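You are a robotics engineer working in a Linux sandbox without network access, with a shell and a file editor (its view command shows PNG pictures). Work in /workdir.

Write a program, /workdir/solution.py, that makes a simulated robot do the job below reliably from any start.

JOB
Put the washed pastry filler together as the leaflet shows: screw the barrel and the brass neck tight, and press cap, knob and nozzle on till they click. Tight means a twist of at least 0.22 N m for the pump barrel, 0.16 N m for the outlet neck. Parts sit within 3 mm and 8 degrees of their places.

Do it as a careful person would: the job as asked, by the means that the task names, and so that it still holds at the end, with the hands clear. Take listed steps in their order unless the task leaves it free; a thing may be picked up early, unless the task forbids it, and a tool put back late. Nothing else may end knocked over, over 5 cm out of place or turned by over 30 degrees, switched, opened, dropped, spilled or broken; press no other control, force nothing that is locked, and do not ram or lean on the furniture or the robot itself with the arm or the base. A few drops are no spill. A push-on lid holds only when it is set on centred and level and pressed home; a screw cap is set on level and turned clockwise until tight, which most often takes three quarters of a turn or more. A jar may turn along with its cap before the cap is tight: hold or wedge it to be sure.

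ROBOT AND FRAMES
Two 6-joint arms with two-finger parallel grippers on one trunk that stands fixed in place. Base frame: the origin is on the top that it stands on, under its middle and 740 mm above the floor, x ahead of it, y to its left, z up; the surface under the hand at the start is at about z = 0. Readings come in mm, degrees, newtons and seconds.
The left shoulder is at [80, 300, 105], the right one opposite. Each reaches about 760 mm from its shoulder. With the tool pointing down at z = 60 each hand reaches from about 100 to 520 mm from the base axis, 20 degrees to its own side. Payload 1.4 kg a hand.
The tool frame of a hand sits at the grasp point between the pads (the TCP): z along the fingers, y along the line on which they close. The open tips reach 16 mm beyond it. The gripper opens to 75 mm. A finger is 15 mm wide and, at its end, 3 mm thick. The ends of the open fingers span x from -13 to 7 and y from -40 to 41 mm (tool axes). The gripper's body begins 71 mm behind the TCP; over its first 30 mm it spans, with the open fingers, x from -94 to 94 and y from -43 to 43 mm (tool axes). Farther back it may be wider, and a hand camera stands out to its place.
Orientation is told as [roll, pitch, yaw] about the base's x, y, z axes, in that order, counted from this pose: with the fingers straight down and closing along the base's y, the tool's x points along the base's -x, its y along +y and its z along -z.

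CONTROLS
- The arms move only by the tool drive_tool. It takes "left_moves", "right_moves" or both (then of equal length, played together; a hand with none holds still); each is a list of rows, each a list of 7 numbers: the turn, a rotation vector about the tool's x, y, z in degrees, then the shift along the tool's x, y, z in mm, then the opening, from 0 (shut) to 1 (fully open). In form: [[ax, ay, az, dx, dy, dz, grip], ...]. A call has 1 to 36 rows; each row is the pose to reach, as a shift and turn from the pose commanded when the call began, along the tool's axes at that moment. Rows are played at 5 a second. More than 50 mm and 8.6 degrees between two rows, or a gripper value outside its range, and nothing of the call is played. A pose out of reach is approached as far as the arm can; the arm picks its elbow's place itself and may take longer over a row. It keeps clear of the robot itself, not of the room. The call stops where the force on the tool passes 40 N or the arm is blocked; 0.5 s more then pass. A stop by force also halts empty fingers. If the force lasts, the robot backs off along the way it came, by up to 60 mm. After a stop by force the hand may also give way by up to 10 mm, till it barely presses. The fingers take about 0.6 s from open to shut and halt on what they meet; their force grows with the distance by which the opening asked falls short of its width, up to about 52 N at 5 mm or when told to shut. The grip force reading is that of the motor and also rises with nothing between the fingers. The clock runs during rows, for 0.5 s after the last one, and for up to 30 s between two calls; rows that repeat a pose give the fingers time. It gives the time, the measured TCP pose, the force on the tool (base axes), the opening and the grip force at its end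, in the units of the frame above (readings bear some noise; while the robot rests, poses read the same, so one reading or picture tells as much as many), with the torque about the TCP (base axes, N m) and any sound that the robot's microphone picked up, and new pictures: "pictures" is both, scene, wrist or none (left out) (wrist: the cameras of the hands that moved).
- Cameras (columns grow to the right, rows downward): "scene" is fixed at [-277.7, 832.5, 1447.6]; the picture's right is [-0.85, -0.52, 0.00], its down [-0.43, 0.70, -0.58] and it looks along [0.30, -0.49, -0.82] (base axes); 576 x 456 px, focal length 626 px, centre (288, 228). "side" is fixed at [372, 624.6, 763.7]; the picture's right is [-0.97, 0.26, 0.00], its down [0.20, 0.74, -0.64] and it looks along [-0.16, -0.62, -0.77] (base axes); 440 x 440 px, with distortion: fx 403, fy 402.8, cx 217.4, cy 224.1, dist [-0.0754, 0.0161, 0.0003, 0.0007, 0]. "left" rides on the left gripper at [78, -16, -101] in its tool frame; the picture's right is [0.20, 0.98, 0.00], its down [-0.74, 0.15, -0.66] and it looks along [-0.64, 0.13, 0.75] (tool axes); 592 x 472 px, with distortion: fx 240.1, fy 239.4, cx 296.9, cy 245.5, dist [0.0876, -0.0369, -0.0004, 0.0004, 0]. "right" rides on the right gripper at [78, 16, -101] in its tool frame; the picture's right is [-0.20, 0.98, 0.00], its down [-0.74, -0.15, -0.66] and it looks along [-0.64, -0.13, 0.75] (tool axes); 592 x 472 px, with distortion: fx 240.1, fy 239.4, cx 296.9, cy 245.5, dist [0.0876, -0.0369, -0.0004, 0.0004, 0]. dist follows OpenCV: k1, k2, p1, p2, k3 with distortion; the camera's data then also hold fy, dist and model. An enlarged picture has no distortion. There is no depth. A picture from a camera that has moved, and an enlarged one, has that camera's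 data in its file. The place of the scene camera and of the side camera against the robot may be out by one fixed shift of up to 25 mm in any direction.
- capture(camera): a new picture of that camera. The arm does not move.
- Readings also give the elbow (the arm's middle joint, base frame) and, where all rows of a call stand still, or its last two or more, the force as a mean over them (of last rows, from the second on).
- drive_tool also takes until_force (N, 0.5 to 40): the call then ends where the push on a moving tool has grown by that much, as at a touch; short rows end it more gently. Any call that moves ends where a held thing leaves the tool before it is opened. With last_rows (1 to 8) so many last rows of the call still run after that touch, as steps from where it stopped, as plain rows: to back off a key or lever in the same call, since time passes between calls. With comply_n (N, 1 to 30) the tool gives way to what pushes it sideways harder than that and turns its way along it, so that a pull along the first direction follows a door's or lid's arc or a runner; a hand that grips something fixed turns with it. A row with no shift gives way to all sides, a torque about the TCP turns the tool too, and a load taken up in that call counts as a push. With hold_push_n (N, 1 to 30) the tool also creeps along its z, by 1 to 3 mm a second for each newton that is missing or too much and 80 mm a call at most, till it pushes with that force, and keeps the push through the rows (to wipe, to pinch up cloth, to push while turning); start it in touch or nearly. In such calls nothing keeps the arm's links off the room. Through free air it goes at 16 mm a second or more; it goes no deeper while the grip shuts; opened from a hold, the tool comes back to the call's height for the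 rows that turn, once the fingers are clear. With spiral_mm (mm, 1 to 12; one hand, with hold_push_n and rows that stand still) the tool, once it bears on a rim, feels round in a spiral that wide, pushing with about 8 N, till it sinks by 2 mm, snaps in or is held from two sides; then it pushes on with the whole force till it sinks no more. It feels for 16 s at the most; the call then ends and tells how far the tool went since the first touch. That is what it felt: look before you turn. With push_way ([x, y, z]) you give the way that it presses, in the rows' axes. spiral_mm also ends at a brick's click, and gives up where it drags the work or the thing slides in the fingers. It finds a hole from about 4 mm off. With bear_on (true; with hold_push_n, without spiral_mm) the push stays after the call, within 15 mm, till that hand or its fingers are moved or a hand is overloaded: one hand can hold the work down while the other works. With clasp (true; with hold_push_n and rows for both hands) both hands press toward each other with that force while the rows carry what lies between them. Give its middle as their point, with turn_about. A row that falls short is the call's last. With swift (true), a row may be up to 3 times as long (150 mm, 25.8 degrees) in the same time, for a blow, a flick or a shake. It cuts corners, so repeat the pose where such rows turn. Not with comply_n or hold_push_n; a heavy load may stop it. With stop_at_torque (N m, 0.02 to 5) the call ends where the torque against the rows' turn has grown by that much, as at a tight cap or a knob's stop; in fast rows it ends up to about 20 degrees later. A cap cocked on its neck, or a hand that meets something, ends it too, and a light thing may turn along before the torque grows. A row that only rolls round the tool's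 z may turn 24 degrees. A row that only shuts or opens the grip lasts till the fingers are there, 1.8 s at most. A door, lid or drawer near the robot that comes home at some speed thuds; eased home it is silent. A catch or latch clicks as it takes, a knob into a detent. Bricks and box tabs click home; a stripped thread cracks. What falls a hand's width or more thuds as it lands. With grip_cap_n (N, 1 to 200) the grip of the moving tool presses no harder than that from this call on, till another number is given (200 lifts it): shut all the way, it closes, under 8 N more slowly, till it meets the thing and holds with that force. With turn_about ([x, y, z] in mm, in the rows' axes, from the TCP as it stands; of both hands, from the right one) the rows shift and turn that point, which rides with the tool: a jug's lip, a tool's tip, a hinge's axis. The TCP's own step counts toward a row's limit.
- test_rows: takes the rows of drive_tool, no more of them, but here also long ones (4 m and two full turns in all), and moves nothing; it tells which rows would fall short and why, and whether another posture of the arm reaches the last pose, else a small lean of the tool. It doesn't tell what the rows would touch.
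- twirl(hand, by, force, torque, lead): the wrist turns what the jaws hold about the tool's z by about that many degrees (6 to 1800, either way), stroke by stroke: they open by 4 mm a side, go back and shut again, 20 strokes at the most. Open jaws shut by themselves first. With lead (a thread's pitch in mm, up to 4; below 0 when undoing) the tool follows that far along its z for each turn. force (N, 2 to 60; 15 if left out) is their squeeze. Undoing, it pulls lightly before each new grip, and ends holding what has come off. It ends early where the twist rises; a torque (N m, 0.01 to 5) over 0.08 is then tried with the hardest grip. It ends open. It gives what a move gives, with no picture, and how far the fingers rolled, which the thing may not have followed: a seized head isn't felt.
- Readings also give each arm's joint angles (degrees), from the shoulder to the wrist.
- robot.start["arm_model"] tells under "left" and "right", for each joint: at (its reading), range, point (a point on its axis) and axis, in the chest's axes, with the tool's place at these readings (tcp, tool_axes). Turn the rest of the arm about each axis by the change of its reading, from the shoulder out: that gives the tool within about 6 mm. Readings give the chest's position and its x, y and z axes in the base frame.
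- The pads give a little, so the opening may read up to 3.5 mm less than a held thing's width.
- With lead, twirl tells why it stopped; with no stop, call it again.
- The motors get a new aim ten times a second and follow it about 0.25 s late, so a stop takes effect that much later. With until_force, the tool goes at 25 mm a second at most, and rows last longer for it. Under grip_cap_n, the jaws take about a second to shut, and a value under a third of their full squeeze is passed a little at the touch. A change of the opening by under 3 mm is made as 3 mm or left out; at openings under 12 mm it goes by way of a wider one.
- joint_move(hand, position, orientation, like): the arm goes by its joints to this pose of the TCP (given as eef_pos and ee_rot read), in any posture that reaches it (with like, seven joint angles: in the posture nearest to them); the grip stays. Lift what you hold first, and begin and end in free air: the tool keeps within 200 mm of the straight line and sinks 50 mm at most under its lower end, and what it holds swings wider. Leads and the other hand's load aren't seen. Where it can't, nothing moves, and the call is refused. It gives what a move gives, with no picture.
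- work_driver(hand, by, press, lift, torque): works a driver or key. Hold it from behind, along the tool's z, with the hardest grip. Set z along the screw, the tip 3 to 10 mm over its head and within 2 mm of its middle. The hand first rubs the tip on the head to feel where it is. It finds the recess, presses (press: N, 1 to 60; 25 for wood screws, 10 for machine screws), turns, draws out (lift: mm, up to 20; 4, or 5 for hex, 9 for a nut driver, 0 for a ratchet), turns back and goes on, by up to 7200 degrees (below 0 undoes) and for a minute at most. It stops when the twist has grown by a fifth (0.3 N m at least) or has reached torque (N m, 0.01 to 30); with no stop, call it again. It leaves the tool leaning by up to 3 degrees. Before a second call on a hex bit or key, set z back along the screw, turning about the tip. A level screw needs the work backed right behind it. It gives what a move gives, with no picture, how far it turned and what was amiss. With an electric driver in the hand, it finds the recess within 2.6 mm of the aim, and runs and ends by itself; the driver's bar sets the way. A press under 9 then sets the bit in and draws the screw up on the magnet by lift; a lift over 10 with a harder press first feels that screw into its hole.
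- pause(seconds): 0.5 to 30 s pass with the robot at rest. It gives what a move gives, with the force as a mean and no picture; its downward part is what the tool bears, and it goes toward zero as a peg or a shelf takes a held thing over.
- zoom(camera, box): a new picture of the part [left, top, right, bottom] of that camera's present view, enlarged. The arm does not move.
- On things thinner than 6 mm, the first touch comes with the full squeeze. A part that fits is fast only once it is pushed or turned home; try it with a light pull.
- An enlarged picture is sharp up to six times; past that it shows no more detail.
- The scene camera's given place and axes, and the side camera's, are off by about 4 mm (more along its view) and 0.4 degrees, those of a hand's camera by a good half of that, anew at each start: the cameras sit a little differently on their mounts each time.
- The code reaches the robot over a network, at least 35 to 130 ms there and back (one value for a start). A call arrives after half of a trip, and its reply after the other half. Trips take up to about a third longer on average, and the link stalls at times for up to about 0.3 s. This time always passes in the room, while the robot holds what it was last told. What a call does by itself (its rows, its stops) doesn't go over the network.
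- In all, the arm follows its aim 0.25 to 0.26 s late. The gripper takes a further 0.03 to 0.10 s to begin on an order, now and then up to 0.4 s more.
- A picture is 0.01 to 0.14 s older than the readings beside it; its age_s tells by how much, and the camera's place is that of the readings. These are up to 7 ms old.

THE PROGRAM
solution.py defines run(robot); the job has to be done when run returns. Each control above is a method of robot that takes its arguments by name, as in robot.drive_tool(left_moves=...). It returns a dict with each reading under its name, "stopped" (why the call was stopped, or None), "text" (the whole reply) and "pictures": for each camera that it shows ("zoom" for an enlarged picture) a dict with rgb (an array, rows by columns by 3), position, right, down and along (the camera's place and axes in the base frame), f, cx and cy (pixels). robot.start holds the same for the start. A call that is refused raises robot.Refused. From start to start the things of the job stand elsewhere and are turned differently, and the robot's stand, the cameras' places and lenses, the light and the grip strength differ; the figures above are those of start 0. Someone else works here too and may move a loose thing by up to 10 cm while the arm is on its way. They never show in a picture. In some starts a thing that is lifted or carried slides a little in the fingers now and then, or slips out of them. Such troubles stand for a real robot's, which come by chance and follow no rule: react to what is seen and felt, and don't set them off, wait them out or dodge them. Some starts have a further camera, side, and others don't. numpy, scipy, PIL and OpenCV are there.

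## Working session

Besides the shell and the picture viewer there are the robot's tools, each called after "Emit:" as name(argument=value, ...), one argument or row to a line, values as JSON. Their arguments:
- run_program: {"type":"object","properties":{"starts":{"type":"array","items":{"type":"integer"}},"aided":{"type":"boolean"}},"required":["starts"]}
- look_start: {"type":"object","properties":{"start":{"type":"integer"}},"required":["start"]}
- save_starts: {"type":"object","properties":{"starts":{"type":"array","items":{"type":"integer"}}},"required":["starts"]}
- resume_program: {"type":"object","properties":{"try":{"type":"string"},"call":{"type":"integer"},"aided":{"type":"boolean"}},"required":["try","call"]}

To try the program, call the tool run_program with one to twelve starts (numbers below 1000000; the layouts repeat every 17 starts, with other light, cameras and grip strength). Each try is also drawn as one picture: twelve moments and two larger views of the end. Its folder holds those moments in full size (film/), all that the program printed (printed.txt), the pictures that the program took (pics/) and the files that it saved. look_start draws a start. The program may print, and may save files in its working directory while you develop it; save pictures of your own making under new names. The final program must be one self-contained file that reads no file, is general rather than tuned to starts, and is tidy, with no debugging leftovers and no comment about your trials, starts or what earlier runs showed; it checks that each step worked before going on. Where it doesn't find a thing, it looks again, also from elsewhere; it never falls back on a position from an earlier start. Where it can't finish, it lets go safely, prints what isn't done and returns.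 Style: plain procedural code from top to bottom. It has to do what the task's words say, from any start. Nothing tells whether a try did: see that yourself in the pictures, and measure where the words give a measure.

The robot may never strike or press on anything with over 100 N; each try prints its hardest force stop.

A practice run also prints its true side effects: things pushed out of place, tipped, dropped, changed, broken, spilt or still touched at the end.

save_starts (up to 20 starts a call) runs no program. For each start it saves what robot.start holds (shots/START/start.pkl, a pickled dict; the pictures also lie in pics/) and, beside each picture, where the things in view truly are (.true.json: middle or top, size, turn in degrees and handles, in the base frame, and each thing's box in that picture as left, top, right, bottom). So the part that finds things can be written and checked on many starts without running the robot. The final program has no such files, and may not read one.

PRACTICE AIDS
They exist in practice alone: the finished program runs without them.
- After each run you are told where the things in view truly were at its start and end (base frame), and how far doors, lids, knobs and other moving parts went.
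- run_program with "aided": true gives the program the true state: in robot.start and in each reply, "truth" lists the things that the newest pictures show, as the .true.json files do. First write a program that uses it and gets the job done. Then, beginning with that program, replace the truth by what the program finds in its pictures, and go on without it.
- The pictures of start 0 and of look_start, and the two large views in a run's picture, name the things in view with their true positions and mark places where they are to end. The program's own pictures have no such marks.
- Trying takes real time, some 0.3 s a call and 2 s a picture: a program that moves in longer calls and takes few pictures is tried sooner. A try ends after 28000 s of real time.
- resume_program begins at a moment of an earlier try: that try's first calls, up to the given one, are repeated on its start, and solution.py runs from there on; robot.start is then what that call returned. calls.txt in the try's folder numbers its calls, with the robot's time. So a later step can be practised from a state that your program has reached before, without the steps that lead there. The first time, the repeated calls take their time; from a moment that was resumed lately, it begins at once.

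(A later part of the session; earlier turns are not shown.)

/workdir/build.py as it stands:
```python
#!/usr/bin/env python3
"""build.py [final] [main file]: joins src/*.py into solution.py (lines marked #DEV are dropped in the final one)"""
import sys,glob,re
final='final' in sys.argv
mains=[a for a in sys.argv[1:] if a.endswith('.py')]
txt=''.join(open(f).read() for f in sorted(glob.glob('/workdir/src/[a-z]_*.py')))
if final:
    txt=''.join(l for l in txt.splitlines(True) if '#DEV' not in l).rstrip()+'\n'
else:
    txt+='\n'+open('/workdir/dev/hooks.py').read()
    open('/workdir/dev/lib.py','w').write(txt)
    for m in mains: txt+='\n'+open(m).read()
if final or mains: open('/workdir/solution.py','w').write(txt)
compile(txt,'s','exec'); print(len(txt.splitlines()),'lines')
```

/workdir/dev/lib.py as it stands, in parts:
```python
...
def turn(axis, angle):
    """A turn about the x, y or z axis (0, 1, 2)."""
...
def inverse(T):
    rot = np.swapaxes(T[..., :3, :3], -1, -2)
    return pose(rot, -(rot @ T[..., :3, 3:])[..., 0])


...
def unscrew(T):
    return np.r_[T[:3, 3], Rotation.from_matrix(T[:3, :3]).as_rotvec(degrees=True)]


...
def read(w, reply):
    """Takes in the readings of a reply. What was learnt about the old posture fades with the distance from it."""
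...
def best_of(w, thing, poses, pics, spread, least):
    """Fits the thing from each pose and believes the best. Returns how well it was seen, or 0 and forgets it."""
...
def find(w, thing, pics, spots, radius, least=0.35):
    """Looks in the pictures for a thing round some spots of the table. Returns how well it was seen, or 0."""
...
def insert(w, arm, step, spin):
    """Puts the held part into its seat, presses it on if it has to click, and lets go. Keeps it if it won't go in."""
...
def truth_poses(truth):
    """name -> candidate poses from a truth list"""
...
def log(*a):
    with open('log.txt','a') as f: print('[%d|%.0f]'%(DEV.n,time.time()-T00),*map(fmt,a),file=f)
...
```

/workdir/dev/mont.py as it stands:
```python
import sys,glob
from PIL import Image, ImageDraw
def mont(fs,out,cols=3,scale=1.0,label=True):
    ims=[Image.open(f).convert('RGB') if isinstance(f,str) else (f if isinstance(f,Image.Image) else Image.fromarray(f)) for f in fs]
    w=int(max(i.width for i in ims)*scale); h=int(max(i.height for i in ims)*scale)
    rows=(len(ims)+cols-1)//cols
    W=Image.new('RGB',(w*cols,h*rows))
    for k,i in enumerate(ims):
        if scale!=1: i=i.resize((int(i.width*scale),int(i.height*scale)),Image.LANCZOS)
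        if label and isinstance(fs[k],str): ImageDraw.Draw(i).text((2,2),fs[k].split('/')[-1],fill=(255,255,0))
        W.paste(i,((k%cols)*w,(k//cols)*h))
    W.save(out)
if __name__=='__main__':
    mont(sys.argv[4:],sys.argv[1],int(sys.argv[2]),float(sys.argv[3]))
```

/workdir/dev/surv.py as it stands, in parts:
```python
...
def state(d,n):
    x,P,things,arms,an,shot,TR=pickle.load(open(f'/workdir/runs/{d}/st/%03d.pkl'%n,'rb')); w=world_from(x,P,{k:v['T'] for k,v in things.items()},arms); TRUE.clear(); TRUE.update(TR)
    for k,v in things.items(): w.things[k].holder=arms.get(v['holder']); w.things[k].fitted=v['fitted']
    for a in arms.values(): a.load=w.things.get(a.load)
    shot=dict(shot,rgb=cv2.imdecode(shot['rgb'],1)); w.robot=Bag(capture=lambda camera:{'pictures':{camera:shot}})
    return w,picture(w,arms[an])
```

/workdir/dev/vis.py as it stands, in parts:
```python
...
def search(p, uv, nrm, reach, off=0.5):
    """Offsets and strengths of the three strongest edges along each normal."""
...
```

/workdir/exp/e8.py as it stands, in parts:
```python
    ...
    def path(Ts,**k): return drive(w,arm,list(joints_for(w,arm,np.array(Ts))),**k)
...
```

```bash
cd /workdir; cat src/c_arm.py; cat src/i_handle.py
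```

```text
# ---------------------------------------------------------------- the arms

# The six joints: their limits, axes (which one and which way round), readings at zero, and the links before them.
LOW = np.array([-140, -88, 2, -88, -88, -118.0])
HIGH = np.array([140, 118, 175, 88, 88, 118.0])
JOINT_AXES = ((2, 1), (1, 1), (1, 1), (1, 1), (0, -1), (2, -1))
JOINT_ZERO = np.array([0, 0, 90, 90, 0, 0.0])
LINKS = (shift(0, 0, 0), shift(20, 0, 41), shift(0, 0, 264), shift(245, 0, 60), shift(0, 0, -74), shift(0, 0, 0))
FLANGE = pose(np.diag([-1, 1, -1]), (-44, 0, -166.3))
# The weights that bend an arm: after which joint, how many kg, and where.
MASSES = ((1, 1.0, (0, 0, 132)), (2, 0.6, (0, 0, 0)), (2, 0.8, (122, 0, 30)),
          (3, 0.8, (0, 0, -37)), (5, 0.7, (0, 0, -76)))
# Degrees by which each joint trails its aim, is loose, and yields to one N m.
LAG = np.array([0.2, 0.25, 0.3, 0.55, 0.6, 0.85])
BACKLASH = np.array([0.11, 0.03, 0, 0.03, 0.1, 0.1])
GIVE = np.array([0.18, 0.14, 0.17, 1.4, 1.5, 6.0])

# The unknowns of an arm, six of each: the joints' offsets, the poses of its foot and of its camera's mount, the joints'
# sag for each N m, their play, which changes with every move, and errors that hold only near one posture.
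OFFSET, FOOT, MOUNT, SAG, PLAY, LOCAL = (slice(first, first + 6) for first in range(0, 36, 6))
SPREAD = np.array([1, 1, 2.5, 2.5, 2, 2.5,
                   8, 5, 4, 0.5, 0.5, 0.3,
                   2.5, 2.5, 2.5, 0.3, 0.3, 0.3,
                   0.01, 0.08, 0.4, 0.5, 0.5, 0.1,
                   0.11, 0.04, 0.04, 0.06, 0.1, 0.1,
                   0.1, 0.12, 0.15, 0.25, 0.2, 0.2])
USUAL_SAG = (0, 0, 0.3, 0.5, 0.3, 0)


def chain(q):
    """The frames of the six joints and of the tool, from the arm's foot."""
    frames, T = [], np.eye(4)
    for i, (axis, sign) in enumerate(JOINT_AXES):
        T = T @ LINKS[i] @ turn(axis, sign * (q[..., i] - JOINT_ZERO[i]))
        frames.append(T)
    return frames + [T @ FLANGE]


def unchain(T):
    """The joint angles that put the tool at T, seen from the arm's foot; not a number where that is too far."""
    T = T @ inverse(FLANGE)
    swing = np.degrees(np.arctan2(T[..., 1, 3], T[..., 0, 3]))
    wrist = turn(2, -swing) @ T
    pitch = np.arctan2(wrist[..., 0, 2], wrist[..., 2, 2])
    out, up = wrist[..., 0, 3] + 74 * np.sin(pitch) - 20, wrist[..., 2, 3] + 74 * np.cos(pitch) - 41
    upper, fore, crook = 264, np.hypot(245, 60), np.degrees(np.arctan2(60, 245))
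    with np.errstate(invalid='ignore'):
        bend = np.arccos((out ** 2 + up ** 2 - upper ** 2 - fore ** 2) / (2 * upper * fore))
    shoulder = np.degrees(np.arctan2(out, up) - np.arctan2(fore * np.sin(bend), upper + fore * np.cos(bend)))
    elbow = np.degrees(bend) + crook
    yaw = np.degrees(np.arcsin(np.clip(wrist[..., 1, 2], -1, 1)))
    roll = -np.degrees(np.arctan2(wrist[..., 1, 0], wrist[..., 1, 1]))
    return np.stack([swing, shoulder, elbow, np.degrees(pitch) + 180 - shoulder - elbow, yaw, roll], -1)


def weight_torques(q):
    """What the arm's own weight puts on each joint, in N m."""
    frames = chain(q)
    out = np.zeros(q.shape)
    for link, mass, at in MASSES:
        centre = frames[link][..., :3, :3] @ np.array(at, float) + frames[link][..., :3, 3]
        for i, (axis, sign) in enumerate(JOINT_AXES[:link + 1]):
            lever, about = centre - frames[i][..., :3, 3], sign * frames[i][..., :3, axis]
            out[..., i] += 0.00981 * mass * (lever[..., 0] * about[..., 1] - lever[..., 1] * about[..., 0])
    return out


def joint_errors(w, arm, q):
    x = w.x[arm.slots]
    return x[OFFSET] + x[SAG] * weight_torques(q) + x[PLAY] - BACKLASH * arm.way + x[LOCAL]


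def foot_pose(w, arm):
    return arm.foot @ screw(w.x[arm.slots][FOOT])


def mount_pose(w, arm):
    return arm.mount @ screw(w.x[arm.slots][MOUNT])


def tool_pose(w, arm, q=None):
    """Where the tool truly is when the joints read q."""
    q = arm.q if q is None else q
    return foot_pose(w, arm) @ chain(q + joint_errors(w, arm, q))[-1]


def camera_pose(w, arm):
    return tool_pose(w, arm) @ mount_pose(w, arm)


def joints_for(w, arm, T):
    """What the joints have to read for the tool to be truly at T."""
    true = unchain(inverse(foot_pose(w, arm)) @ T)
    return true - joint_errors(w, arm, true - joint_errors(w, arm, true))


def joint_room(q):
    """The degrees left before the nearest joint limit or the stretched elbow."""
    room = np.minimum(q - LOW, HIGH - q).min(-1)
    return np.nan_to_num(np.minimum(room, (q[..., 2] - 24) / 2), nan=-99)


def other_arm(w, arm):
    return w.arms['right' if arm.name == 'left' else 'left']


def nearest_arm(w, point):
    return min(w.arms.values(), key=lambda arm: length(arm.foot[:2, 3] - point[:2]))


# ---------------------------------------------------------------- what is known

def read(w, reply):
    """Takes in the readings of a reply. What was learnt about the old posture fades with the distance from it."""
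    w.clicks += any(word in str(reply.get('heard')) for word in ('snap', 'click'))
    for arm in w.arms.values():
        rot = Rotation.from_euler('xyz', reply[arm.name + '_ee_rot'], degrees=True).as_matrix() @ FLANGE[:3, :3]
        q = unchain(inverse(arm.foot) @ pose(rot, reply[arm.name + '_eef_pos']))
        if arm.q is not None and length(q - arm.q) > 0.12:
            keep = np.exp(-np.r_[0.2 + np.abs(q - arm.q) / 0.25, np.full(6, length(q - arm.q) / 80)])
            slots = arm.slots[PLAY.start:]
            w.x[slots] *= keep
            w.P[slots] *= keep[:, None]
            w.P[:, slots] *= keep
            w.P[slots, slots] += (1 - keep ** 2) * SPREAD[PLAY.start:] ** 2
        arm.q, arm.gap = q, reply[arm.name + '_finger_gap']
        arm.force = np.array(reply.get(arm.name + '_mean force', reply[arm.name + '_force']))
    return reply


def lens_of(shot):
    return Bag(focal=np.array([shot['f'], shot.get('fy', shot['f'])]), centre=np.array([shot['cx'], shot['cy']]),
               bend=shot.get('dist', (0, 0)), size=np.array(shot['rgb'].shape[1::-1]))


def new_world(robot):
    """What is known at first. w.x holds the unknowns of both arms and a step for each thing, w.P their covariance."""
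    spreads = np.r_[SPREAD, SPREAD, np.zeros(6 * len(NAMES))]
    w = Bag(robot=robot, arms={}, things={}, clicks=0, base_missed=0, x=0 * spreads, P=np.diag(spreads ** 2))
    for i, name in enumerate(NAMES):
        kind = name.rstrip(' 2')
        w.things[name] = Bag(name=name, kind=kind, body=SHAPES[kind], colour=LOOKS[kind][0],
                             slots=np.arange(6) + 72 + 6 * i, T=None, holder=None, fitted=False, fast=False,
                             tried=[], not_at=[], seen_from=[])
    w.base, w.things['stand'].T = w.things['base'], np.eye(4)
    for i, name in enumerate(HANDS):
        foot = pose(at=np.add(robot.start['arm_model'][name]['point'][0], robot.start['chest position']))
        w.arms[name] = Bag(name=name, foot=foot, slots=np.arange(36) + 36 * i, q=None, way=np.zeros(6),
                           lead=np.zeros(6), grip=1.0, load=None, cast=0)
    read(w, robot.start)
    for arm in w.arms.values():
        shot = robot.start['pictures'][arm.name]
        camera = pose(np.c_[shot['right'], shot['down'], shot['along']], shot['position'])
        arm.mount = screw(unscrew(inverse(arm.foot @ chain(arm.q)[-1]) @ camera))
        arm.lens, arm.aim = lens_of(shot), arm.q
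        w.x[arm.slots[SAG]] = USUAL_SAG
    return w


def place_of(w, thing):
    """The pose of a thing in the world. Its own T is told from the hand that holds it, or from the base once fitted."""
    if thing.holder:
        return tool_pose(w, thing.holder) @ thing.T
    return w.base.T @ thing.T if thing.fitted else thing.T


def middle_of(w, thing):
    return carry(place_of(w, thing), thing.body.middle)


def placed(w):
    """The things whose poses are known."""
    return [thing for thing in w.things.values() if thing.T is not None and not (thing.fitted and w.base.T is None)]


def standing(w):
    """The things whose poses are known and that are not in a hand."""
    return [thing for thing in placed(w) if not thing.holder]


def spread_about(frame, spread):
    """The covariance of a pose that is unsure by so much along and about the axes of a frame on it."""
    return adjoint(frame) @ np.diag(np.square(np.array(spread, float))) @ adjoint(frame).T


def about_middle(body, spread):
    return spread_about(pose(at=body.middle), spread)


def about_pads(T, spread):
    """The same for a thing that is held at T, along and about the tool's axes at the pads."""
    return spread_about(inverse(T) @ shift(0, 0, 8), spread)


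def unsettle(w, thing, spread):
    """Adds doubt to the pose of a thing."""
    doubt = about_pads(thing.T, spread) if thing.holder else about_middle(thing.body, spread)
    w.P[np.ix_(thing.slots, thing.slots)] += doubt


def put(w, thing, T, spread=(0,) * 6, holder=None, fitted=False):
    """Believes a thing to be at T, apart from all that was known before. With None for T, forgets it."""
    thing.T, thing.holder, thing.fitted = T, holder, fitted
    w.P[thing.slots] = w.P[:, thing.slots] = 0
    unsettle(w, thing, spread)


def allow_bending(w, arm, degrees=0.25):
    """Allows for the arm's bending under a load that has changed."""
    w.P[arm.slots[LOCAL], arm.slots[LOCAL]] += degrees ** 2


def forget_play(w, arm, degrees=0):
    """Forgets where the joints are within their play, and takes that to be at least so wide."""
    slots = arm.slots[PLAY]
    w.x[slots] = w.P[slots] = w.P[:, slots] = 0
    w.P[slots, slots] = np.maximum(SPREAD[PLAY], degrees) ** 2


def ground_at(w, xy):
    """The height of the table, or of the board or base that stands on it."""
    heights = np.array([0, 12, 14, 20, 50.0])
    points = np.c_[np.tile(xy[:2], (len(heights), 1)), heights - 1]
    inside = [beyond_faces(solid, carry(inverse(ground.T), points)).max(1) < 0
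              for ground in placed(w) if ground.name in GROUNDS for solid in ground.body.solids]
    return (heights * np.any(inside, 0)).max()


def at_rest(w, body, xy, rot=np.eye(4)):
    """The pose of a shape that is turned by rot and rests on the ground with its middle at xy."""
    T = rot @ pose(at=-body.middle)
    return shift(xy[0], xy[1], ground_at(w, xy) - carry(T, body.cloud)[:, 2].min()) @ T


def before_wall(w, points):
    """How far points are in front of the wall."""
    return WALL - (points - w.base.T[:3, 3]) @ w.base.T[:3, 1]


# ---------------------------------------------------------------- taking and setting down

# Ways in which a part may move between the pads: how far it falls, swings, and spins about its own axis.
SLIDES = [(0, 0, 0), (6, 0, 0), (12, 0, 0), (18, 0, 0), (25, 0, 0), (4, -15, 0), (4, 15, 0), (8, -35, 0), (8, 35, 0)]
STEM_TWISTS = [(0, 0, -17), (0, 0, 17), (0, 0, 90)]


def slid_pose(w, pic, thing):
    """Where a held part sits if the picture clearly shows that it has moved between the pads; else None."""
    tool, blockers, marks = tool_pose(w, thing.holder), blockers_of(w, pic, thing), []
    for fall, swing, spin in SLIDES + STEM_TWISTS * (thing.kind == 'cage'):
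        slid = pose(at=8 * UP - fall * tool[2, :3] * [1, 0, 1]) @ turn(1, swing) @ shift(0, 0, -8)
        T = slid @ thing.T @ turn(2, spin)
        doubt = about_pads(T, [2.5, 0.7, 2.5, 1.5, 5, 1.5])
        found = fit(pic, thing.body, thing.colour, inverse(pic.pose) @ tool @ T, doubt, blockers)
        marks.append((found.match * min(found.share / 0.6, 1), T @ screw(found.step)))
        if marks[0][0] > 0.66:
            return None
    log('  slid?', np.array([mark for mark, _ in marks]))  #DEV
    mark, T = max(marks, key=lambda pair: pair[0])
    return T if mark > max(marks[0][0] + 0.06, 0.3) else None


def look_in_hand(w, arm, target):
    """Looks how the part sits in the fingers, and where the hand is."""
    thing = arm.load
    pic = look(w, arm, target, thing.body.size + 40)
    T = None if thing.kind == 'ball' else slid_pose(w, pic, thing)
    if T is not None:
        log('SLID', unscrew(T @ inverse(thing.T)))  #DEV
        put(w, thing, T, [1.5, 0.5, 1.5, 1.5, 3, 1.5], holder=arm)
    for spread in ([0.5, 0.1, 0.5, 0.3, 1.5, 0.3], [4, 1, 4, 3, 15, 3]):
        unsettle(w, thing, spread)
        if seen(w, pic, thing):
            break


def still_there(w, arm, thing):
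    """Looks whether a thing lies where it is believed to, and takes the hand's bearings on it."""
    pic = look(w, arm, middle_of(w, thing), thing.body.size + 30)
    if seen(w, pic, thing):
        return True
    allow_bending(w, arm, 0.6)
    return seen(w, pic, thing, 0.38)


def come_down(w, arm, thing, G):
    """Brings the open fingers down round a thing by sight. Says whether they got there."""
    there = False
    clear = travel_to(w, arm, raised(thing.T @ G, 45))
    for heights in ((45, 20), (5, 0)) if clear else ():
        there = still_there(w, arm, thing)
        if there:
            clear = all(reach(w, arm, raised(thing.T @ G, z), 1.1 + z / 30, until_force=22) for z in heights)
        if not (there and clear):
            slide(w, arm, raised(thing.T @ G, 45))
            break
    if not clear:
        # A grip that was blocked counts twice as tried.
        thing.tried.append(thing.tried[-1])
    return there and clear


def straighten(w, arm, step):
    """Sets a held part upright that has caught askew in its seat, so that it doesn't bind as it is lifted."""
    T = place_of(w, arm.load)
    if off_seat(w, arm.load, step) < 15 and T[2, 2] > 0.8 and T[2, 3] > step.home:
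        upright = screw([0, 0, 0, *np.degrees(np.cross(T[:3, 2], UP))]) @ T
        log('  straighten', T[:3, 3], T[:3, 2])  #DEV
        goal = pose(upright[:3, :3], seat_pose(w, step, T[2, 3] + 5)[:3, 3])
        reach(w, arm, goal @ inverse(arm.load.T), 1.5, 2)


def pick(w, thing, plan, step):
    """Takes a thing and lifts it. Says whether it is in the hand."""
    arm, G, width = plan.arm, plan.G, plan.width
    take_turn(w, arm)
    set_fingers(w, arm, plan.opening)
    if not come_down(w, arm, thing, G):
        return False
    off = unscrew(inverse(thing.T @ G) @ tool_pose(w, arm))
    log('  close', thing.name, off)  #DEV
    set_fingers(w, arm, 0, step.squeeze)
    by_stem = thing.kind == 'cage' and width == STEM_EDGES
    if by_stem:
        # The flat stem turns between the fingers until they hold its faces or its edges.
        width, spin = (STEM_FACES, 0) if arm.gap < 7 else (STEM_EDGES, 90)
        G = turn(2, spin - np.degrees(np.arctan2(-G[0, 1], G[1, 1]))) @ G
    log('  gap', arm.gap, width)  #DEV
    if holds(arm, width):
        put(w, thing, inverse(G @ screw(off * [1, 0, 1, 0, 1, 0])), [2, 0.5, 2, 2, 5, 2], holder=arm)
        arm.load, arm.width, arm.pinch, thing.seen_from = thing, width, G[2, 3], []
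        arm.empty = 0.4 * (STEM_FACES if by_stem else width)
        straighten(w, arm, step)
    else:
        set_fingers(w, arm, plan.opening)
    slide(w, arm, raised(tool_pose(w, arm), 45))
    allow_bending(w, arm)
    if arm.load:
        look_in_hand(w, arm, middle_of(w, thing))
    return bool(arm.load)


def draw_back(w, arm, spare, height):
    """Opens the fingers by so much more than what they held, and draws the hand up."""
    open_fingers(w, arm, arm.width + spare)
    allow_bending(w, arm)
    slide(w, arm, raised(tool_pose(w, arm), height))


def let_go(w, arm, spare, height):
    put(w, arm.load, place_of(w, arm.load), [1.5, 1.5, 2, 4, 4, 4])
    arm.load = None
    draw_back(w, arm, spare, height)


def lower(w, arm, goal):
    """Takes the tool straight over or under the goal, until the held part rests on the ground, and lets go."""
    points = carry(goal @ arm.load.T, arm.load.body.skin)
    tips = carry(goal, [(x, y * arm.gap / 2, 16) for x in (-4.4, 7) for y in (-1, 1)])
    depth = min(points[:, 2].min(), tips[:, 2].min() - 1) - ground_at(w, points.mean(0))
    reach(w, arm, shift(0, 0, 8 - depth) @ goal, until_force=22)
    slide(w, arm, shift(0, 0, -1 - depth) @ goal, step=3, until_force=15)
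    let_go(w, arm, 14, 45)


def set_down(w, arm, rests):
    """Stands or lays the held part at the best of these rests. Says whether it could reach one."""
    thing, G = arm.load, inverse(arm.load.T)
    costs = [rest_costs(w, arm, rest, G[None], np.array([arm.width]), 2.5)[:, 0] + rest.value for rest in rests]
    for i in np.argsort([cost.min() for cost in costs])[:4]:
        slant, spin = cheapest(costs[i])
        T = shift(0, 0, abs(SLANTS[slant]) / 6) @ rests[i].T @ turn(2, rests[i].spins[spin])
        lean = turn(1, SLANTS[slant])
        log('  set down', T[:3, 3], SLANTS[slant], costs[i].min())  #DEV
        if np.isfinite(costs[i].min()) and travel_to(w, arm, shift(0, 0, 45) @ T @ G @ lean):
            look_in_hand(w, arm, middle_of(w, thing))
            lower(w, arm, T @ inverse(thing.T) @ lean)
            thing.T = T
            return True
    return False


def put_back(w, arm, T):
    """Sets the held part on a free spot, upright or tilted as it lay at T; failing that, at T or where it is."""
    thing = arm.load
    turns = [np.eye(4), *(turn(2, np.arange(0, 360, 45)) @ pose(T[:3, :3]))]
    rests = [Bag(T=at_rest(w, thing.body, spot, rot), spins=SPINS, value=0)
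             for spot, rot in product(free_spots(w, thing, 6), turns)]
    if not set_down(w, arm, rests):
        goal = T @ inverse(thing.T)
        lower(w, arm, goal if travel_to(w, arm, shift(0, 0, 45) @ goal) else tool_pose(w, arm))
```

```bash
cd /workdir; cat dev/surv.py; grep -h "pin \|boards" runs/041_start11[25]/log.txt | head -30; echo; grep -h " pin " runs/03[5-9]*/log.txt runs/04*/log.txt 2>/dev/null | head -5; ls runs | tail -60 | tr '\n' ' '
```

```text
from lib import *
from mont import mont
import glob
def world_from(x,P,things,arms):
    w=Bag(base_missed=0,robot=None,arms=arms,things={},x=x,P=P)
    for i,name in enumerate(NAMES):
        kind=name.rstrip(' 2'); w.things[name]=Bag(name=name,kind=kind,body=SHAPES[kind],colour=LOOKS[kind][0],slots=np.arange(6)+72+6*i,T=things.get(name),holder=None,fitted=False,tried=[],not_at=[],seen_from=[],fast=False)
    w.base=w.things['base']; w.things['stand'].T=np.eye(4)
    n=72+6*len(NAMES); w.x=np.r_[x,np.zeros(n-len(x))]; w.P=np.pad(P,(0,n-len(P))); return w
def survey_of(d,name='survey'):
    x,P,things,arms,pics,TR=pickle.load(open(f'/workdir/runs/{d}/{name}.pkl','rb')); w=world_from(x,P,things,arms); TRUE.clear(); TRUE.update(TR)
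    for p in pics:
        p.rgb=cv2.imdecode(p.png,1).astype(np.float32)/255; p.lab=cv2.cvtColor(p.rgb,cv2.COLOR_RGB2Lab); p.colour=None; p.rgb8=cv2.imdecode(p.png,1); l=np.log(p.rgb+.02); p.chroma=(l[...,::2]-l[...,1:2]-getattr(p,'cast',0)).astype(np.float16); p.arm=arms[p.arm]; p.q=p.q.copy()
    w.pics=pics; return w
def state(d,n):
    x,P,things,arms,an,shot,TR=pickle.load(open(f'/workdir/runs/{d}/st/%03d.pkl'%n,'rb')); w=world_from(x,P,{k:v['T'] for k,v in things.items()},arms); TRUE.clear(); TRUE.update(TR)
    for k,v in things.items(): w.things[k].holder=arms.get(v['holder']); w.things[k].fitted=v['fitted']
    for a in arms.values(): a.load=w.things.get(a.load)
    shot=dict(shot,rgb=cv2.imdecode(shot['rgb'],1)); w.robot=Bag(capture=lambda camera:{'pictures':{camera:shot}})
    return w,picture(w,arms[an])
[24|30] pin left base 0.74
[27|39] pin right base 0.68
[33|54] boards [0.50 0.49 0.45 0.59]
[36|61] pin left hopper board 0.50
[38|65] pin left hopper board 0.31
[40|69] pin left hopper board 0.51
[43|76] pin right pump board 0.59
[24|33] pin right base 0.66
[27|43] pin left base 0.77
[33|60] boards [0.46 0.64 0.52 0.47]
[36|68] pin right pump board 0.64
[39|75] pin left hopper board 0.53
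[41|80] pin left hopper board 0.37
[43|84] pin left hopper board 0.45

[24|42] pin left base 0.73
[27|52] pin right base 0.72
[35|75] pin right pump board 0.66
[38|83] pin left hopper board 0.50
[24|43] pin right base 0.50
031_start81 031_start82 032_start69 033_start70 034_start70 035_start83 035_start84 035_start86 035_start87 035_start88 035_start89 035_start90 035_start92 036_start83 036_start84 036_start87 036_start93 036_start94 036_start95 036_start96 036_start97 036_start98 036_start99 037_start95 038_start100 038_start101 038_start102 038_start103 038_start104 038_start105 038_start106 038_start107 038_start108 038_start109 038_start110 038_start111 039_start101 039_start105 039_start109 039_start111 039_start94 039_start95 039_start96 039_start99 040_start112 040_start113 040_start114 040_start115 040_start116 040_start117 040_start118 040_start119 040_start120 040_start121 040_start122 040_start123 041_start112 041_start115 041_start118 041_start121 
```

```bash
cd /workdir; for d in runs/03[5-9]_* runs/041_*; do [ -f $d/log.txt ] && grep -q "boards" $d/log.txt && echo "$(basename $d) $(grep -h 'pin \|boards' $d/log.txt | grep -v base | head -7 | sed 's/^\[[0-9|]*\] //; s/pin left //; s/pin right //; s/ board//' | tr '\n' ';')"; done; cat /tmp/v1.py; cat dev/hooks.py | head -120
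```

```text
035_start83 boards [0.48 0.66 0.50 0.46];pump 0.66;hopper 0.50;
035_start84 boards [0.50 0.59 0.54 0.47];pump 0.59;hopper 0.54;
035_start86 boards [0.50 0.50 0.45 0.66];hopper 0.48;pump 0.67;
035_start87 boards [0.51 0.42 0.48 0.64];hopper 0.57;pump 0.64;
035_start88 boards [0.35 0.62 0.51 0.46];pump 0.61;hopper 0.52;
035_start89 boards [0.41 0.56 0.48 0.46];pump 0.56;hopper 0.46;
035_start90 boards [0.51 0.47 0.44 0.64];hopper 0.51;pump 0.65;
035_start92 boards [0.35 0.69 0.54 0.47];pump 0.68;hopper 0.53;
036_start83 boards [0.47 0.67 0.50 0.46];pump 0.66;hopper 0.49;hopper 0.52;
036_start84 boards [0.46 0.61 0.56 0.49];pump 0.61;hopper 0.57;
036_start87 boards [0.56 0.48 0.47 0.63];hopper 0.57;pump 0.64;
036_start93 boards [0.46 0.66 0.49 0.47];pump 0.64;hopper 0.50;hopper 0.51;
036_start94 boards [0.35 0.53 0.53 0.49];pump 0.54;hopper 0.52;hopper 0.51;
036_start95 boards [0.50 0.47 0.47 0.63];hopper 0.50;hopper 0.48;pump 0.63;
036_start96 boards [0.53 0.45 0.47 0.57];hopper 0.53;hopper 0.52;pump 0.57;
036_start97 boards [0.50 0.51 0.43 0.64];hopper 0.49;hopper 0.52;pump 0.64;
036_start98 boards [0.42 0.63 0.52 0.48];pump 0.63;hopper 0.54;
036_start99 boards [0.43 0.64 0.51 0.49];pump 0.62;hopper 0.52;hopper 0.55;
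038_start100 boards [0.47 0.65 0.53 0.48];pump 0.65;hopper 0.53;hopper 0.53;
038_start101 boards [0.45 0.61 0.56 0.49];pump 0.62;hopper 0.56;
038_start102 boards [0.47 0.63 0.53 0.47];pump 0.62;hopper 0.53;
038_start103 boards [0.46 0.65 0.50 0.51];pump 0.67;hopper 0.49;hopper 0.48;
038_start104 boards [0.49 0.64 0.56 0.46];pump 0.65;hopper 0.55;
038_start105 boards [0.47 0.64 0.51 0.35];pump 0.64;hopper 0.52;hopper 0.53;
038_start106 boards [0.42 0.58 0.49 0.47];pump 0.60;hopper 0.48;hopper 0.47;
038_start107 boards [0.50 0.47 0.47 0.65];hopper 0.50;hopper 0.54;pump 0.65;
038_start108 boards [0.56 0.47 0.46 0.60];hopper 0.58;pump 0.62;
038_start109 boards [0.35 0.68 0.52 0.47];pump 0.67;hopper 0.52;hopper 0.50;
038_start110 boards [0.35 0.65 0.50 0.47];pump 0.62;hopper 0.50;hopper 0.50;
038_start111 boards [0.44 0.55 0.51 0.47];pump 0.54;hopper 0.43;hopper 0.51;
039_start101 boards [0.45 0.61 0.56 0.49];pump 0.62;hopper 0.56;
039_start105 boards [0.47 0.64 0.52 0.35];pump 0.64;hopper 0.52;hopper 0.52;
039_start109 boards [0.46 0.68 0.53 0.46];pump 0.67;hopper 0.52;hopper 0.50;
039_start111 boards [0.44 0.55 0.52 0.50];pump 0.55;hopper 0.52;hopper 0.51;
039_start94 boards [0.35 0.53 0.52 0.48];pump 0.54;hopper 0.52;hopper 0.51;
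039_start95 boards [0.50 0.47 0.46 0.63];hopper 0.50;hopper 0.48;pump 0.63;
039_start96 boards [0.53 0.45 0.47 0.58];hopper 0.52;hopper 0.52;pump 0.58;
039_start99 boards [0.44 0.63 0.51 0.49];pump 0.62;hopper 0.52;hopper 0.56;
041_start112 boards [0.50 0.49 0.45 0.59];hopper 0.50;hopper 0.31;hopper 0.51;pump 0.59;
041_start115 boards [0.46 0.64 0.52 0.47];pump 0.64;hopper 0.53;hopper 0.37;hopper 0.45;
041_start118 boards [0.45 0.59 0.57 0.50];pump 0.60;hopper 0.57;
041_start121 boards [0.49 0.42 0.48 0.61];hopper 0.56;pump 0.61;
import sys,glob,pickle; sys.path.insert(0,'/workdir/dev')
from surv import *
d=sys.argv[1]; fs=[]
for n in map(int,sys.argv[2:]):
    w,pic=state(d,n); f='/tmp/v_%03d.jpg'%n; cv2.imwrite(f,overlay(w,pic)[...,::-1]); fs.append(f)
    hb=w.things['hopper board'].T
    print(n,pic.arm.name,None if hb is None else unscrew(hb)[[0,1,2,5]], w.x[pic.arm.slots][:18])
mont(fs,'/tmp/m.png',4,0.7)
import pickle, time, os, sys
np.set_printoptions(precision=2,suppress=True,linewidth=200)
cv2.setNumThreads(1)
def short(n): return n if 'board' in n else n.split()[-1]
def truth_poses(truth):
    """name -> candidate poses from a truth list"""
    out={}; nb=0
    for t in truth:
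        n=short(t['name']); c=np.array(t['centre'],float)
        if n=='ball': n=('ball','ball 2')[nb]; nb+=1
        if n in ('base','hopper board','pump board','leaflet'): out[n]=[shift(c[0],c[1],0)@turn(2,t['yaw'])]; continue
        b=SHAPES[n.rstrip(' 2')]
        if t['tilt']<3 or t['tilt']>177 or 'ball' in n: out[n]=[pose(at=c)@turn(2,t['yaw'])@turn(0,0 if 'ball' in n else t['tilt'])@pose(at=-b.middle)]
        else: out[n]=[pose(at=c)@turn(2,a)@turn(1,t['tilt'])@turn(2,s)@pose(at=-b.middle) for a in range(0,360,20) for s in ((0,60,120) if n=='cage' else (0,))]
    return out
def overlay(w,pic,k=1,fingers=True):
    im=cv2.resize((255*(pic.rgb8/255)**.8).astype(np.uint8),None,fx=k,fy=k,interpolation=cv2.INTER_CUBIC); items=blockers_of(w,pic,None); n=10 if pic.q is pic.arm.q else 5
    for i,(b,T) in enumerate(items):
        if i>=n or (i%5<2 and fingers):
            e=visible_edges(pic,b,T,items[:i]+items[i+1:])
            for (u,v),c in zip(e.pixels*k,e.contour): im[int(v),int(u):int(u)+2]=(0,255,0) if c else (255,0,255)
    return im
T00=time.time(); TRUE={}; DEV=Bag(fits=[],n=0,pics=[],w=None)
def fmt(x):
    if isinstance(x,(float,np.floating)): return '%.2f'%x
    if isinstance(x,np.ndarray): return '['+' '.join('%.1f'%v if np.abs(x).max()>.95 else '%.2f'%v for v in x.ravel())+']'
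    if isinstance(x,(tuple,list)): return '('+' '.join(map(fmt,x))+')'
    if isinstance(x,dict) and 'centre' in x: return '%s yaw %d tilt %d'%(np.array(x['centre']).astype(int),x['yaw'],x['tilt'])
    return str(x)
def log(*a):
    with open('log.txt','a') as f: print('[%d|%.0f]'%(DEV.n,time.time()-T00),*map(fmt,a),file=f)
def note_truth(tr):
    if not tr: return
    balls=[t for t in tr if 'ball' in t['name']]
    for t in tr:
        if 'ball' not in t['name']: TRUE[short(t['name'])]=t
    if len(balls)==2: TRUE['ball'],TRUE['ball 2']=balls
    DEV.balls=balls
TAPE=[False]
def tape(k,a,r):
    if TAPE[0]:
        r=dict(r,pictures={n:dict(p,rgb=cv2.imencode('.png',p['rgb'])[1]) for n,p in (r.get('pictures') or {}).items()})
        with open('tape.pkl','ab') as f: pickle.dump((k,a,r),f)
class Spy:
    def __init__(s,r): s.r=r; s.start=r.start; s.Refused=r.Refused; note_truth(r.start.get('truth')); tape('start',{},r.start)
    def __getattr__(s,k):
        def f(**a):
            r=getattr(s.r,k)(**a); DEV.n+=1; tape(k,a,r); note_truth(r.get('truth')); DEV.last=r
            if 'left_joint angles' in r: open('q.txt','a').write('%d %s %s\n'%(DEV.n,k,' '.join(str(v) for h in HANDS for v in r[h+'_joint angles']+r[h+'_force'])))
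            if r.get('stopped'): log('STOP',k,r['stopped'][:110])
            if r.get('heard'): log('HEARD',r['heard'])
            return r
        return f
def true_error(w,t):
    c=[TRUE[k] for k in TRUE if k.rstrip(' 2')==t.kind]+(getattr(DEV,'balls',[]) if t.kind=='ball' else [])
    if not c or t.T is None: return None
    c=min(c,key=lambda x:length(middle_of(w,t)-x['centre'])); B=truth_poses([TRUE['base']])['base'][0]
    e=carry(inverse(w.base.T),middle_of(w,t))-carry(inverse(B),c['centre'])
    return '%s tilt %.0f/%d'%(np.round(e,1),angle_between(place_of(w,t)[:3,2],UP),c['tilt'])
def dump(w,pics,name='survey'):
    pics=[Bag(**{k:v for k,v in vars(p).items() if k not in('lab','tint','rgb8','arm','chroma')},arm=p.arm.name,cast=np.median((np.log(p.rgb8/255+.02)[...,::2]-np.log(p.rgb8/255+.02)[...,1:2]-p.chroma)[::20,::20].reshape(-1,2),0),png=cv2.imencode('.png',p.rgb8)[1]) for p in pics]
    things={n:t.T for n,t in w.things.items()}; arms={n:Bag(**vars(a)) for n,a in w.arms.items()}
    pickle.dump((w.x,w.P,things,arms,pics,dict(TRUE)),open(name+'.pkl','wb'))
def snap(w,pic,tag):
    os.makedirs('ov',exist_ok=True); cv2.imwrite('ov/%03d_%s.jpg'%(DEV.n,tag.replace(' ','_')),overlay(w,pic)[...,::-1],[cv2.IMWRITE_JPEG_QUALITY,92])
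def keep_state(w,arm,shot):
    if not isinstance(w.robot,Spy): return
    os.makedirs('st',exist_ok=True)
    things={n:dict(T=t.T,holder=t.holder and t.holder.name,fitted=t.fitted) for n,t in w.things.items()}
    arms={n:Bag(**dict(vars(a),load=a.load and a.load.name)) for n,a in w.arms.items()}
    pickle.dump((w.x,w.P,things,arms,arm.name,dict(shot,rgb=cv2.imencode('.png',shot['rgb'])[1]),dict(TRUE)),open('st/%03d.pkl'%DEV.n,'wb'))
def pack(w):
    things={n:dict(T=t.T,holder=t.holder and t.holder.name,fitted=t.fitted,fast=t.fast) for n,t in w.things.items()}
    arms={n:Bag(**dict(vars(a),load=a.load and a.load.name)) for n,a in w.arms.items()}
    return (w.x,w.P,things,arms,dict(TRUE))
def checkpoint(w,step,tag=''):
    os.makedirs('cp',exist_ok=True); pickle.dump(pack(w),open('cp/%04d.pkl'%DEV.n,'wb')); log('== CP',DEV.n,step.name,tag)
def restore(robot,path):
    x,P,things,arms,TR=pickle.load(open(path,'rb'))[:5]; TRUE.update(TR if isinstance(TR,dict) else {})
    w=Bag(base_missed=0,clicks=0,robot=robot and Spy(robot),arms=arms,things={},x=x,P=P); DEV.n=int(os.path.basename(path)[:-4])
    for i,name in enumerate(NAMES):
        kind=name.rstrip(' 2'); v=things[name]
        w.things[name]=Bag(name=name,kind=kind,body=SHAPES[kind],colour=LOOKS[kind][0],slots=np.arange(6)+72+6*i,T=v['T'],holder=arms.get(v['holder']),fitted=v['fitted'],fast=v.get('fast',False),tried=[],not_at=[],seen_from=[])
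    for a in arms.values(): a.load=w.things.get(a.load); a.lead=getattr(a,'lead',a.aim-a.q)
    w.base=w.things['base']; return w
```

```bash
cd /workdir; export OMP_NUM_THREADS=1 OPENBLAS_NUM_THREADS=1; python3 build.py; ls runs/041_start112/st | head -30 | tr '\n' ' '; python3 /tmp/v1.py 041_start112 30 33 36 38 40 43 46 49 2>&1 | cut -c1-100
```

```text
2406 lines
003.pkl 004.pkl 006.pkl 007.pkl 009.pkl 010.pkl 014.pkl 015.pkl 017.pkl 018.pkl 020.pkl 021.pkl 024.pkl 027.pkl 030.pkl 033.pkl 036.pkl 038.pkl 040.pkl 043.pkl 046.pkl 049.pkl 052.pkl 054.pkl 056.pkl 058.pkl 060.pkl 062.pkl 064.pkl 066.pkl 30 left None [ 0.2   0.27 -0.68  2.9  -1.93 -2.66  2.81 -1.68  2.47  0.18  0.02  0.02 -0.54  0.91 -1
33 right None [ 0.07 -0.2  -0.9   0.25 -0.11  2.29 -2.39  1.23  0.76  0.   -0.07  0.01  0.58 -2.32  
36 left None [ 0.2   0.27 -0.68  2.9  -1.93 -2.66  2.81 -1.68  2.47  0.18  0.02  0.02 -0.54  0.91 -1
38 left None [ 0.2   0.27 -0.68  2.9  -1.93 -2.66  2.81 -1.68  2.47  0.18  0.02  0.02 -0.54  0.91 -1
40 left None [ 0.2   0.27 -0.68  2.9  -1.93 -2.66  2.81 -1.68  2.47  0.18  0.02  0.02 -0.54  0.91 -1
43 right [ 314.3   408.25    0.   -177.94] [ 0.07 -0.2  -0.9   0.25 -0.11  2.29 -2.39  1.23  0.76  0
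46 left [ 314.3   408.25    0.   -177.94] [ 0.24  0.18 -0.63  2.79 -2.09 -3.45  1.13 -2.16  2.28  0.
49 right [ 361.79  405.69    0.   -177.7 ] [-0.17 -0.47 -0.64 -0.22 -0.96  1.33 -3.12  1.62  0.47 -0
```

View /tmp/m.png

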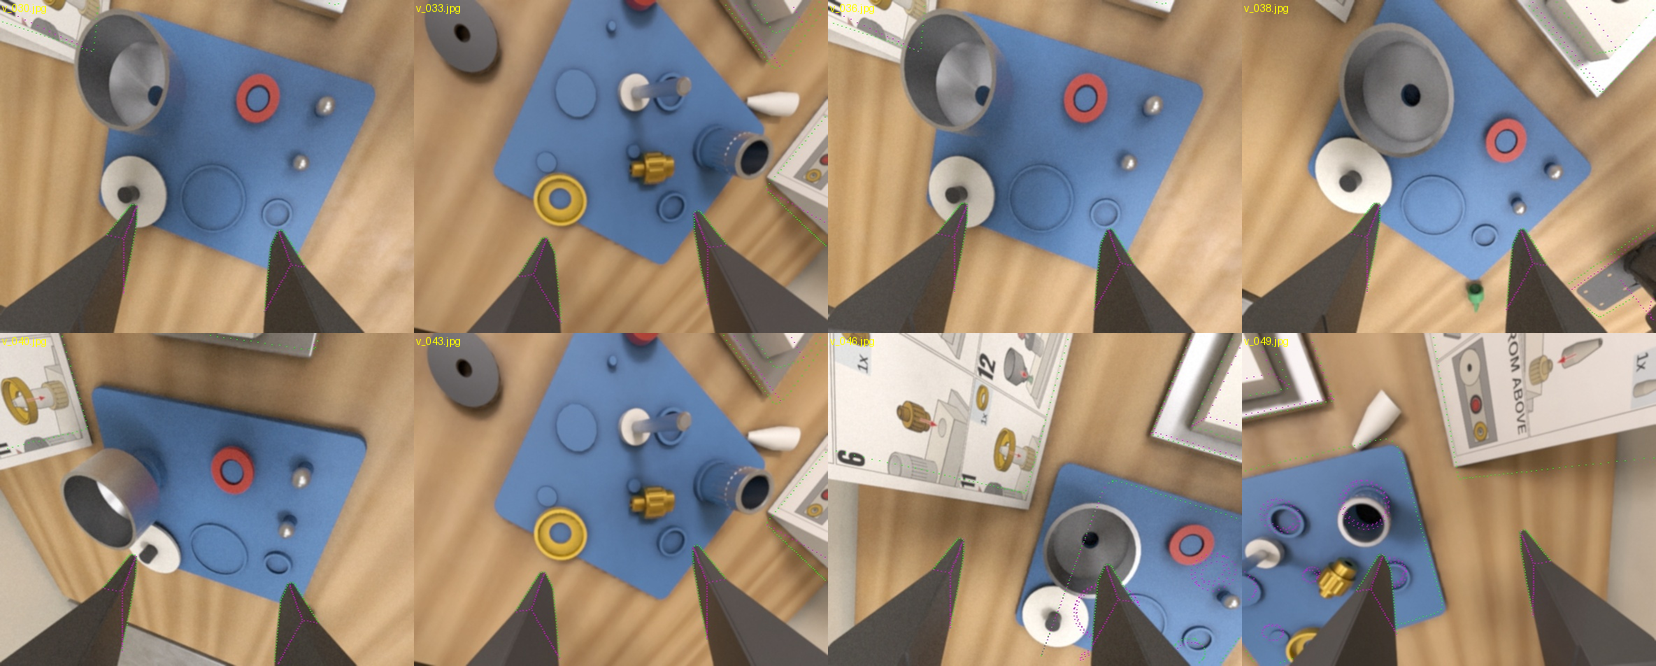

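```bash
cd /workdir; export OMP_NUM_THREADS=1 OPENBLAS_NUM_THREADS=1; cat > /tmp/b1.py <<'E'
import sys,glob,pickle,re,time; sys.path.insert(0,'/workdir/dev')
from surv import *
for d in sys.argv[1:]:
    L=open(f'/workdir/runs/{d}/log.txt').read().split('\n')
    ns=[int(re.match(r'\[(\d+)',l).group(1)) for l in L[:12] if re.search(r'pin \w+ hopper',l)]
    for n in ns:
        w,pic=state(d,n); th=w.things['hopper board']
        B=truth_poses([TRUE['base']])['base'][0]; H=truth_poses([TRUE['hopper board']])['hopper board'][0]
        if (w.base.T[:3,0]@B[:3,0])<0: B=B@turn(2,180)
        T=w.base.T@inverse(B)@H
        out=[]
        for yaw in (0,90,180,270):
            out.append(best_of(w,th,[T@turn(2,yaw)],[pic],[10,10,8,3,3,6],0.0))
        t0=time.time(); s=find(w,th,[pic],[T[:3,3]],140,0.2); 
        print(d,n,np.round(out,2),'find %.2f'%s,None if th.T is None else np.round(unscrew(inverse(T)@th.T)),'%.1fs'%(time.time()-t0))
E
python3 /tmp/b1.py 041_start112 041_start115 041_start118 039_start111 038_start106 038_start103 039_start95 039_start94
```

```text
041_start112 36 [0.5  0.22 0.46 0.22] find 0.50 [-7. -5.  0. -1.  2. -1.] 0.6s
041_start112 38 [0.5  0.16 0.45 0.34] find 0.50 [-6. -0.  1. -1.  2. -1.] 0.6s
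041_start112 40 [0.49 0.23 0.47 0.36] find 0.50 [-3. -1.  4.  1.  1. -1.] 0.7s
041_start115 39 [0.53 0.23 0.49 0.22] find 0.52 [-3. -1.  1. -0.  0. -0.] 0.6s
041_start115 41 [0.38 0.18 0.35 0.34] find 0.37 [0. 3. 0. 1. 0. 0.] 0.7s
041_start115 43 [0.45 0.32 0.45 0.36] find 0.45 [ 5.  4.  5.  0. -0. -0.] 0.6s
041_start118 39 [0.57 0.17 0.53 0.16] find 0.57 [ 0. -7. -4. -1.  0. -0.] 0.6s
039_start111 39 [0.52 0.41 0.46 0.4 ] find 0.52 [-5.  6. -2. -0.  1. -0.] 0.6s
039_start111 41 [0.51 0.43 0.46 0.42] find 0.51 [-5.  8. -1.  0.  0.  0.] 0.7s
038_start106 39 [0.48 0.34 0.46 0.33] find 0.48 [-8.  5. -0. -1.  1. -0.] 0.7s
038_start106 41 [0.47 0.17 0.45 0.21] find 0.47 [-6.  9.  1.  0.  1. -0.] 0.6s
038_start103 38 [0.51 0.22 0.45 0.39] find 0.51 [-3.  0.  6. -0.  2.  0.] 0.6s
038_start103 40 [0.48 0.2  0.43 0.22] find 0.48 [-0. -1.  3. -1. -0.  0.] 0.6s
039_start95 36 [0.5  0.2  0.45 0.35] find 0.45 [ -6.  -4.   1.   1.   1. 179.] 0.6s
039_start95 38 [0.48 0.15 0.43 0.16] find 0.48 [-5.  1.  2. -0.  1. -1.] 0.6s
039_start94 39 [0.52 0.39 0.46 0.4 ] find 0.52 [-3.  8. -1. -0.  0. -0.] 0.6s
039_start94 41 [0.51 0.42 0.46 0.4 ] find 0.51 [-3.  8. -1.  0.  0.  0.] 0.7s
```

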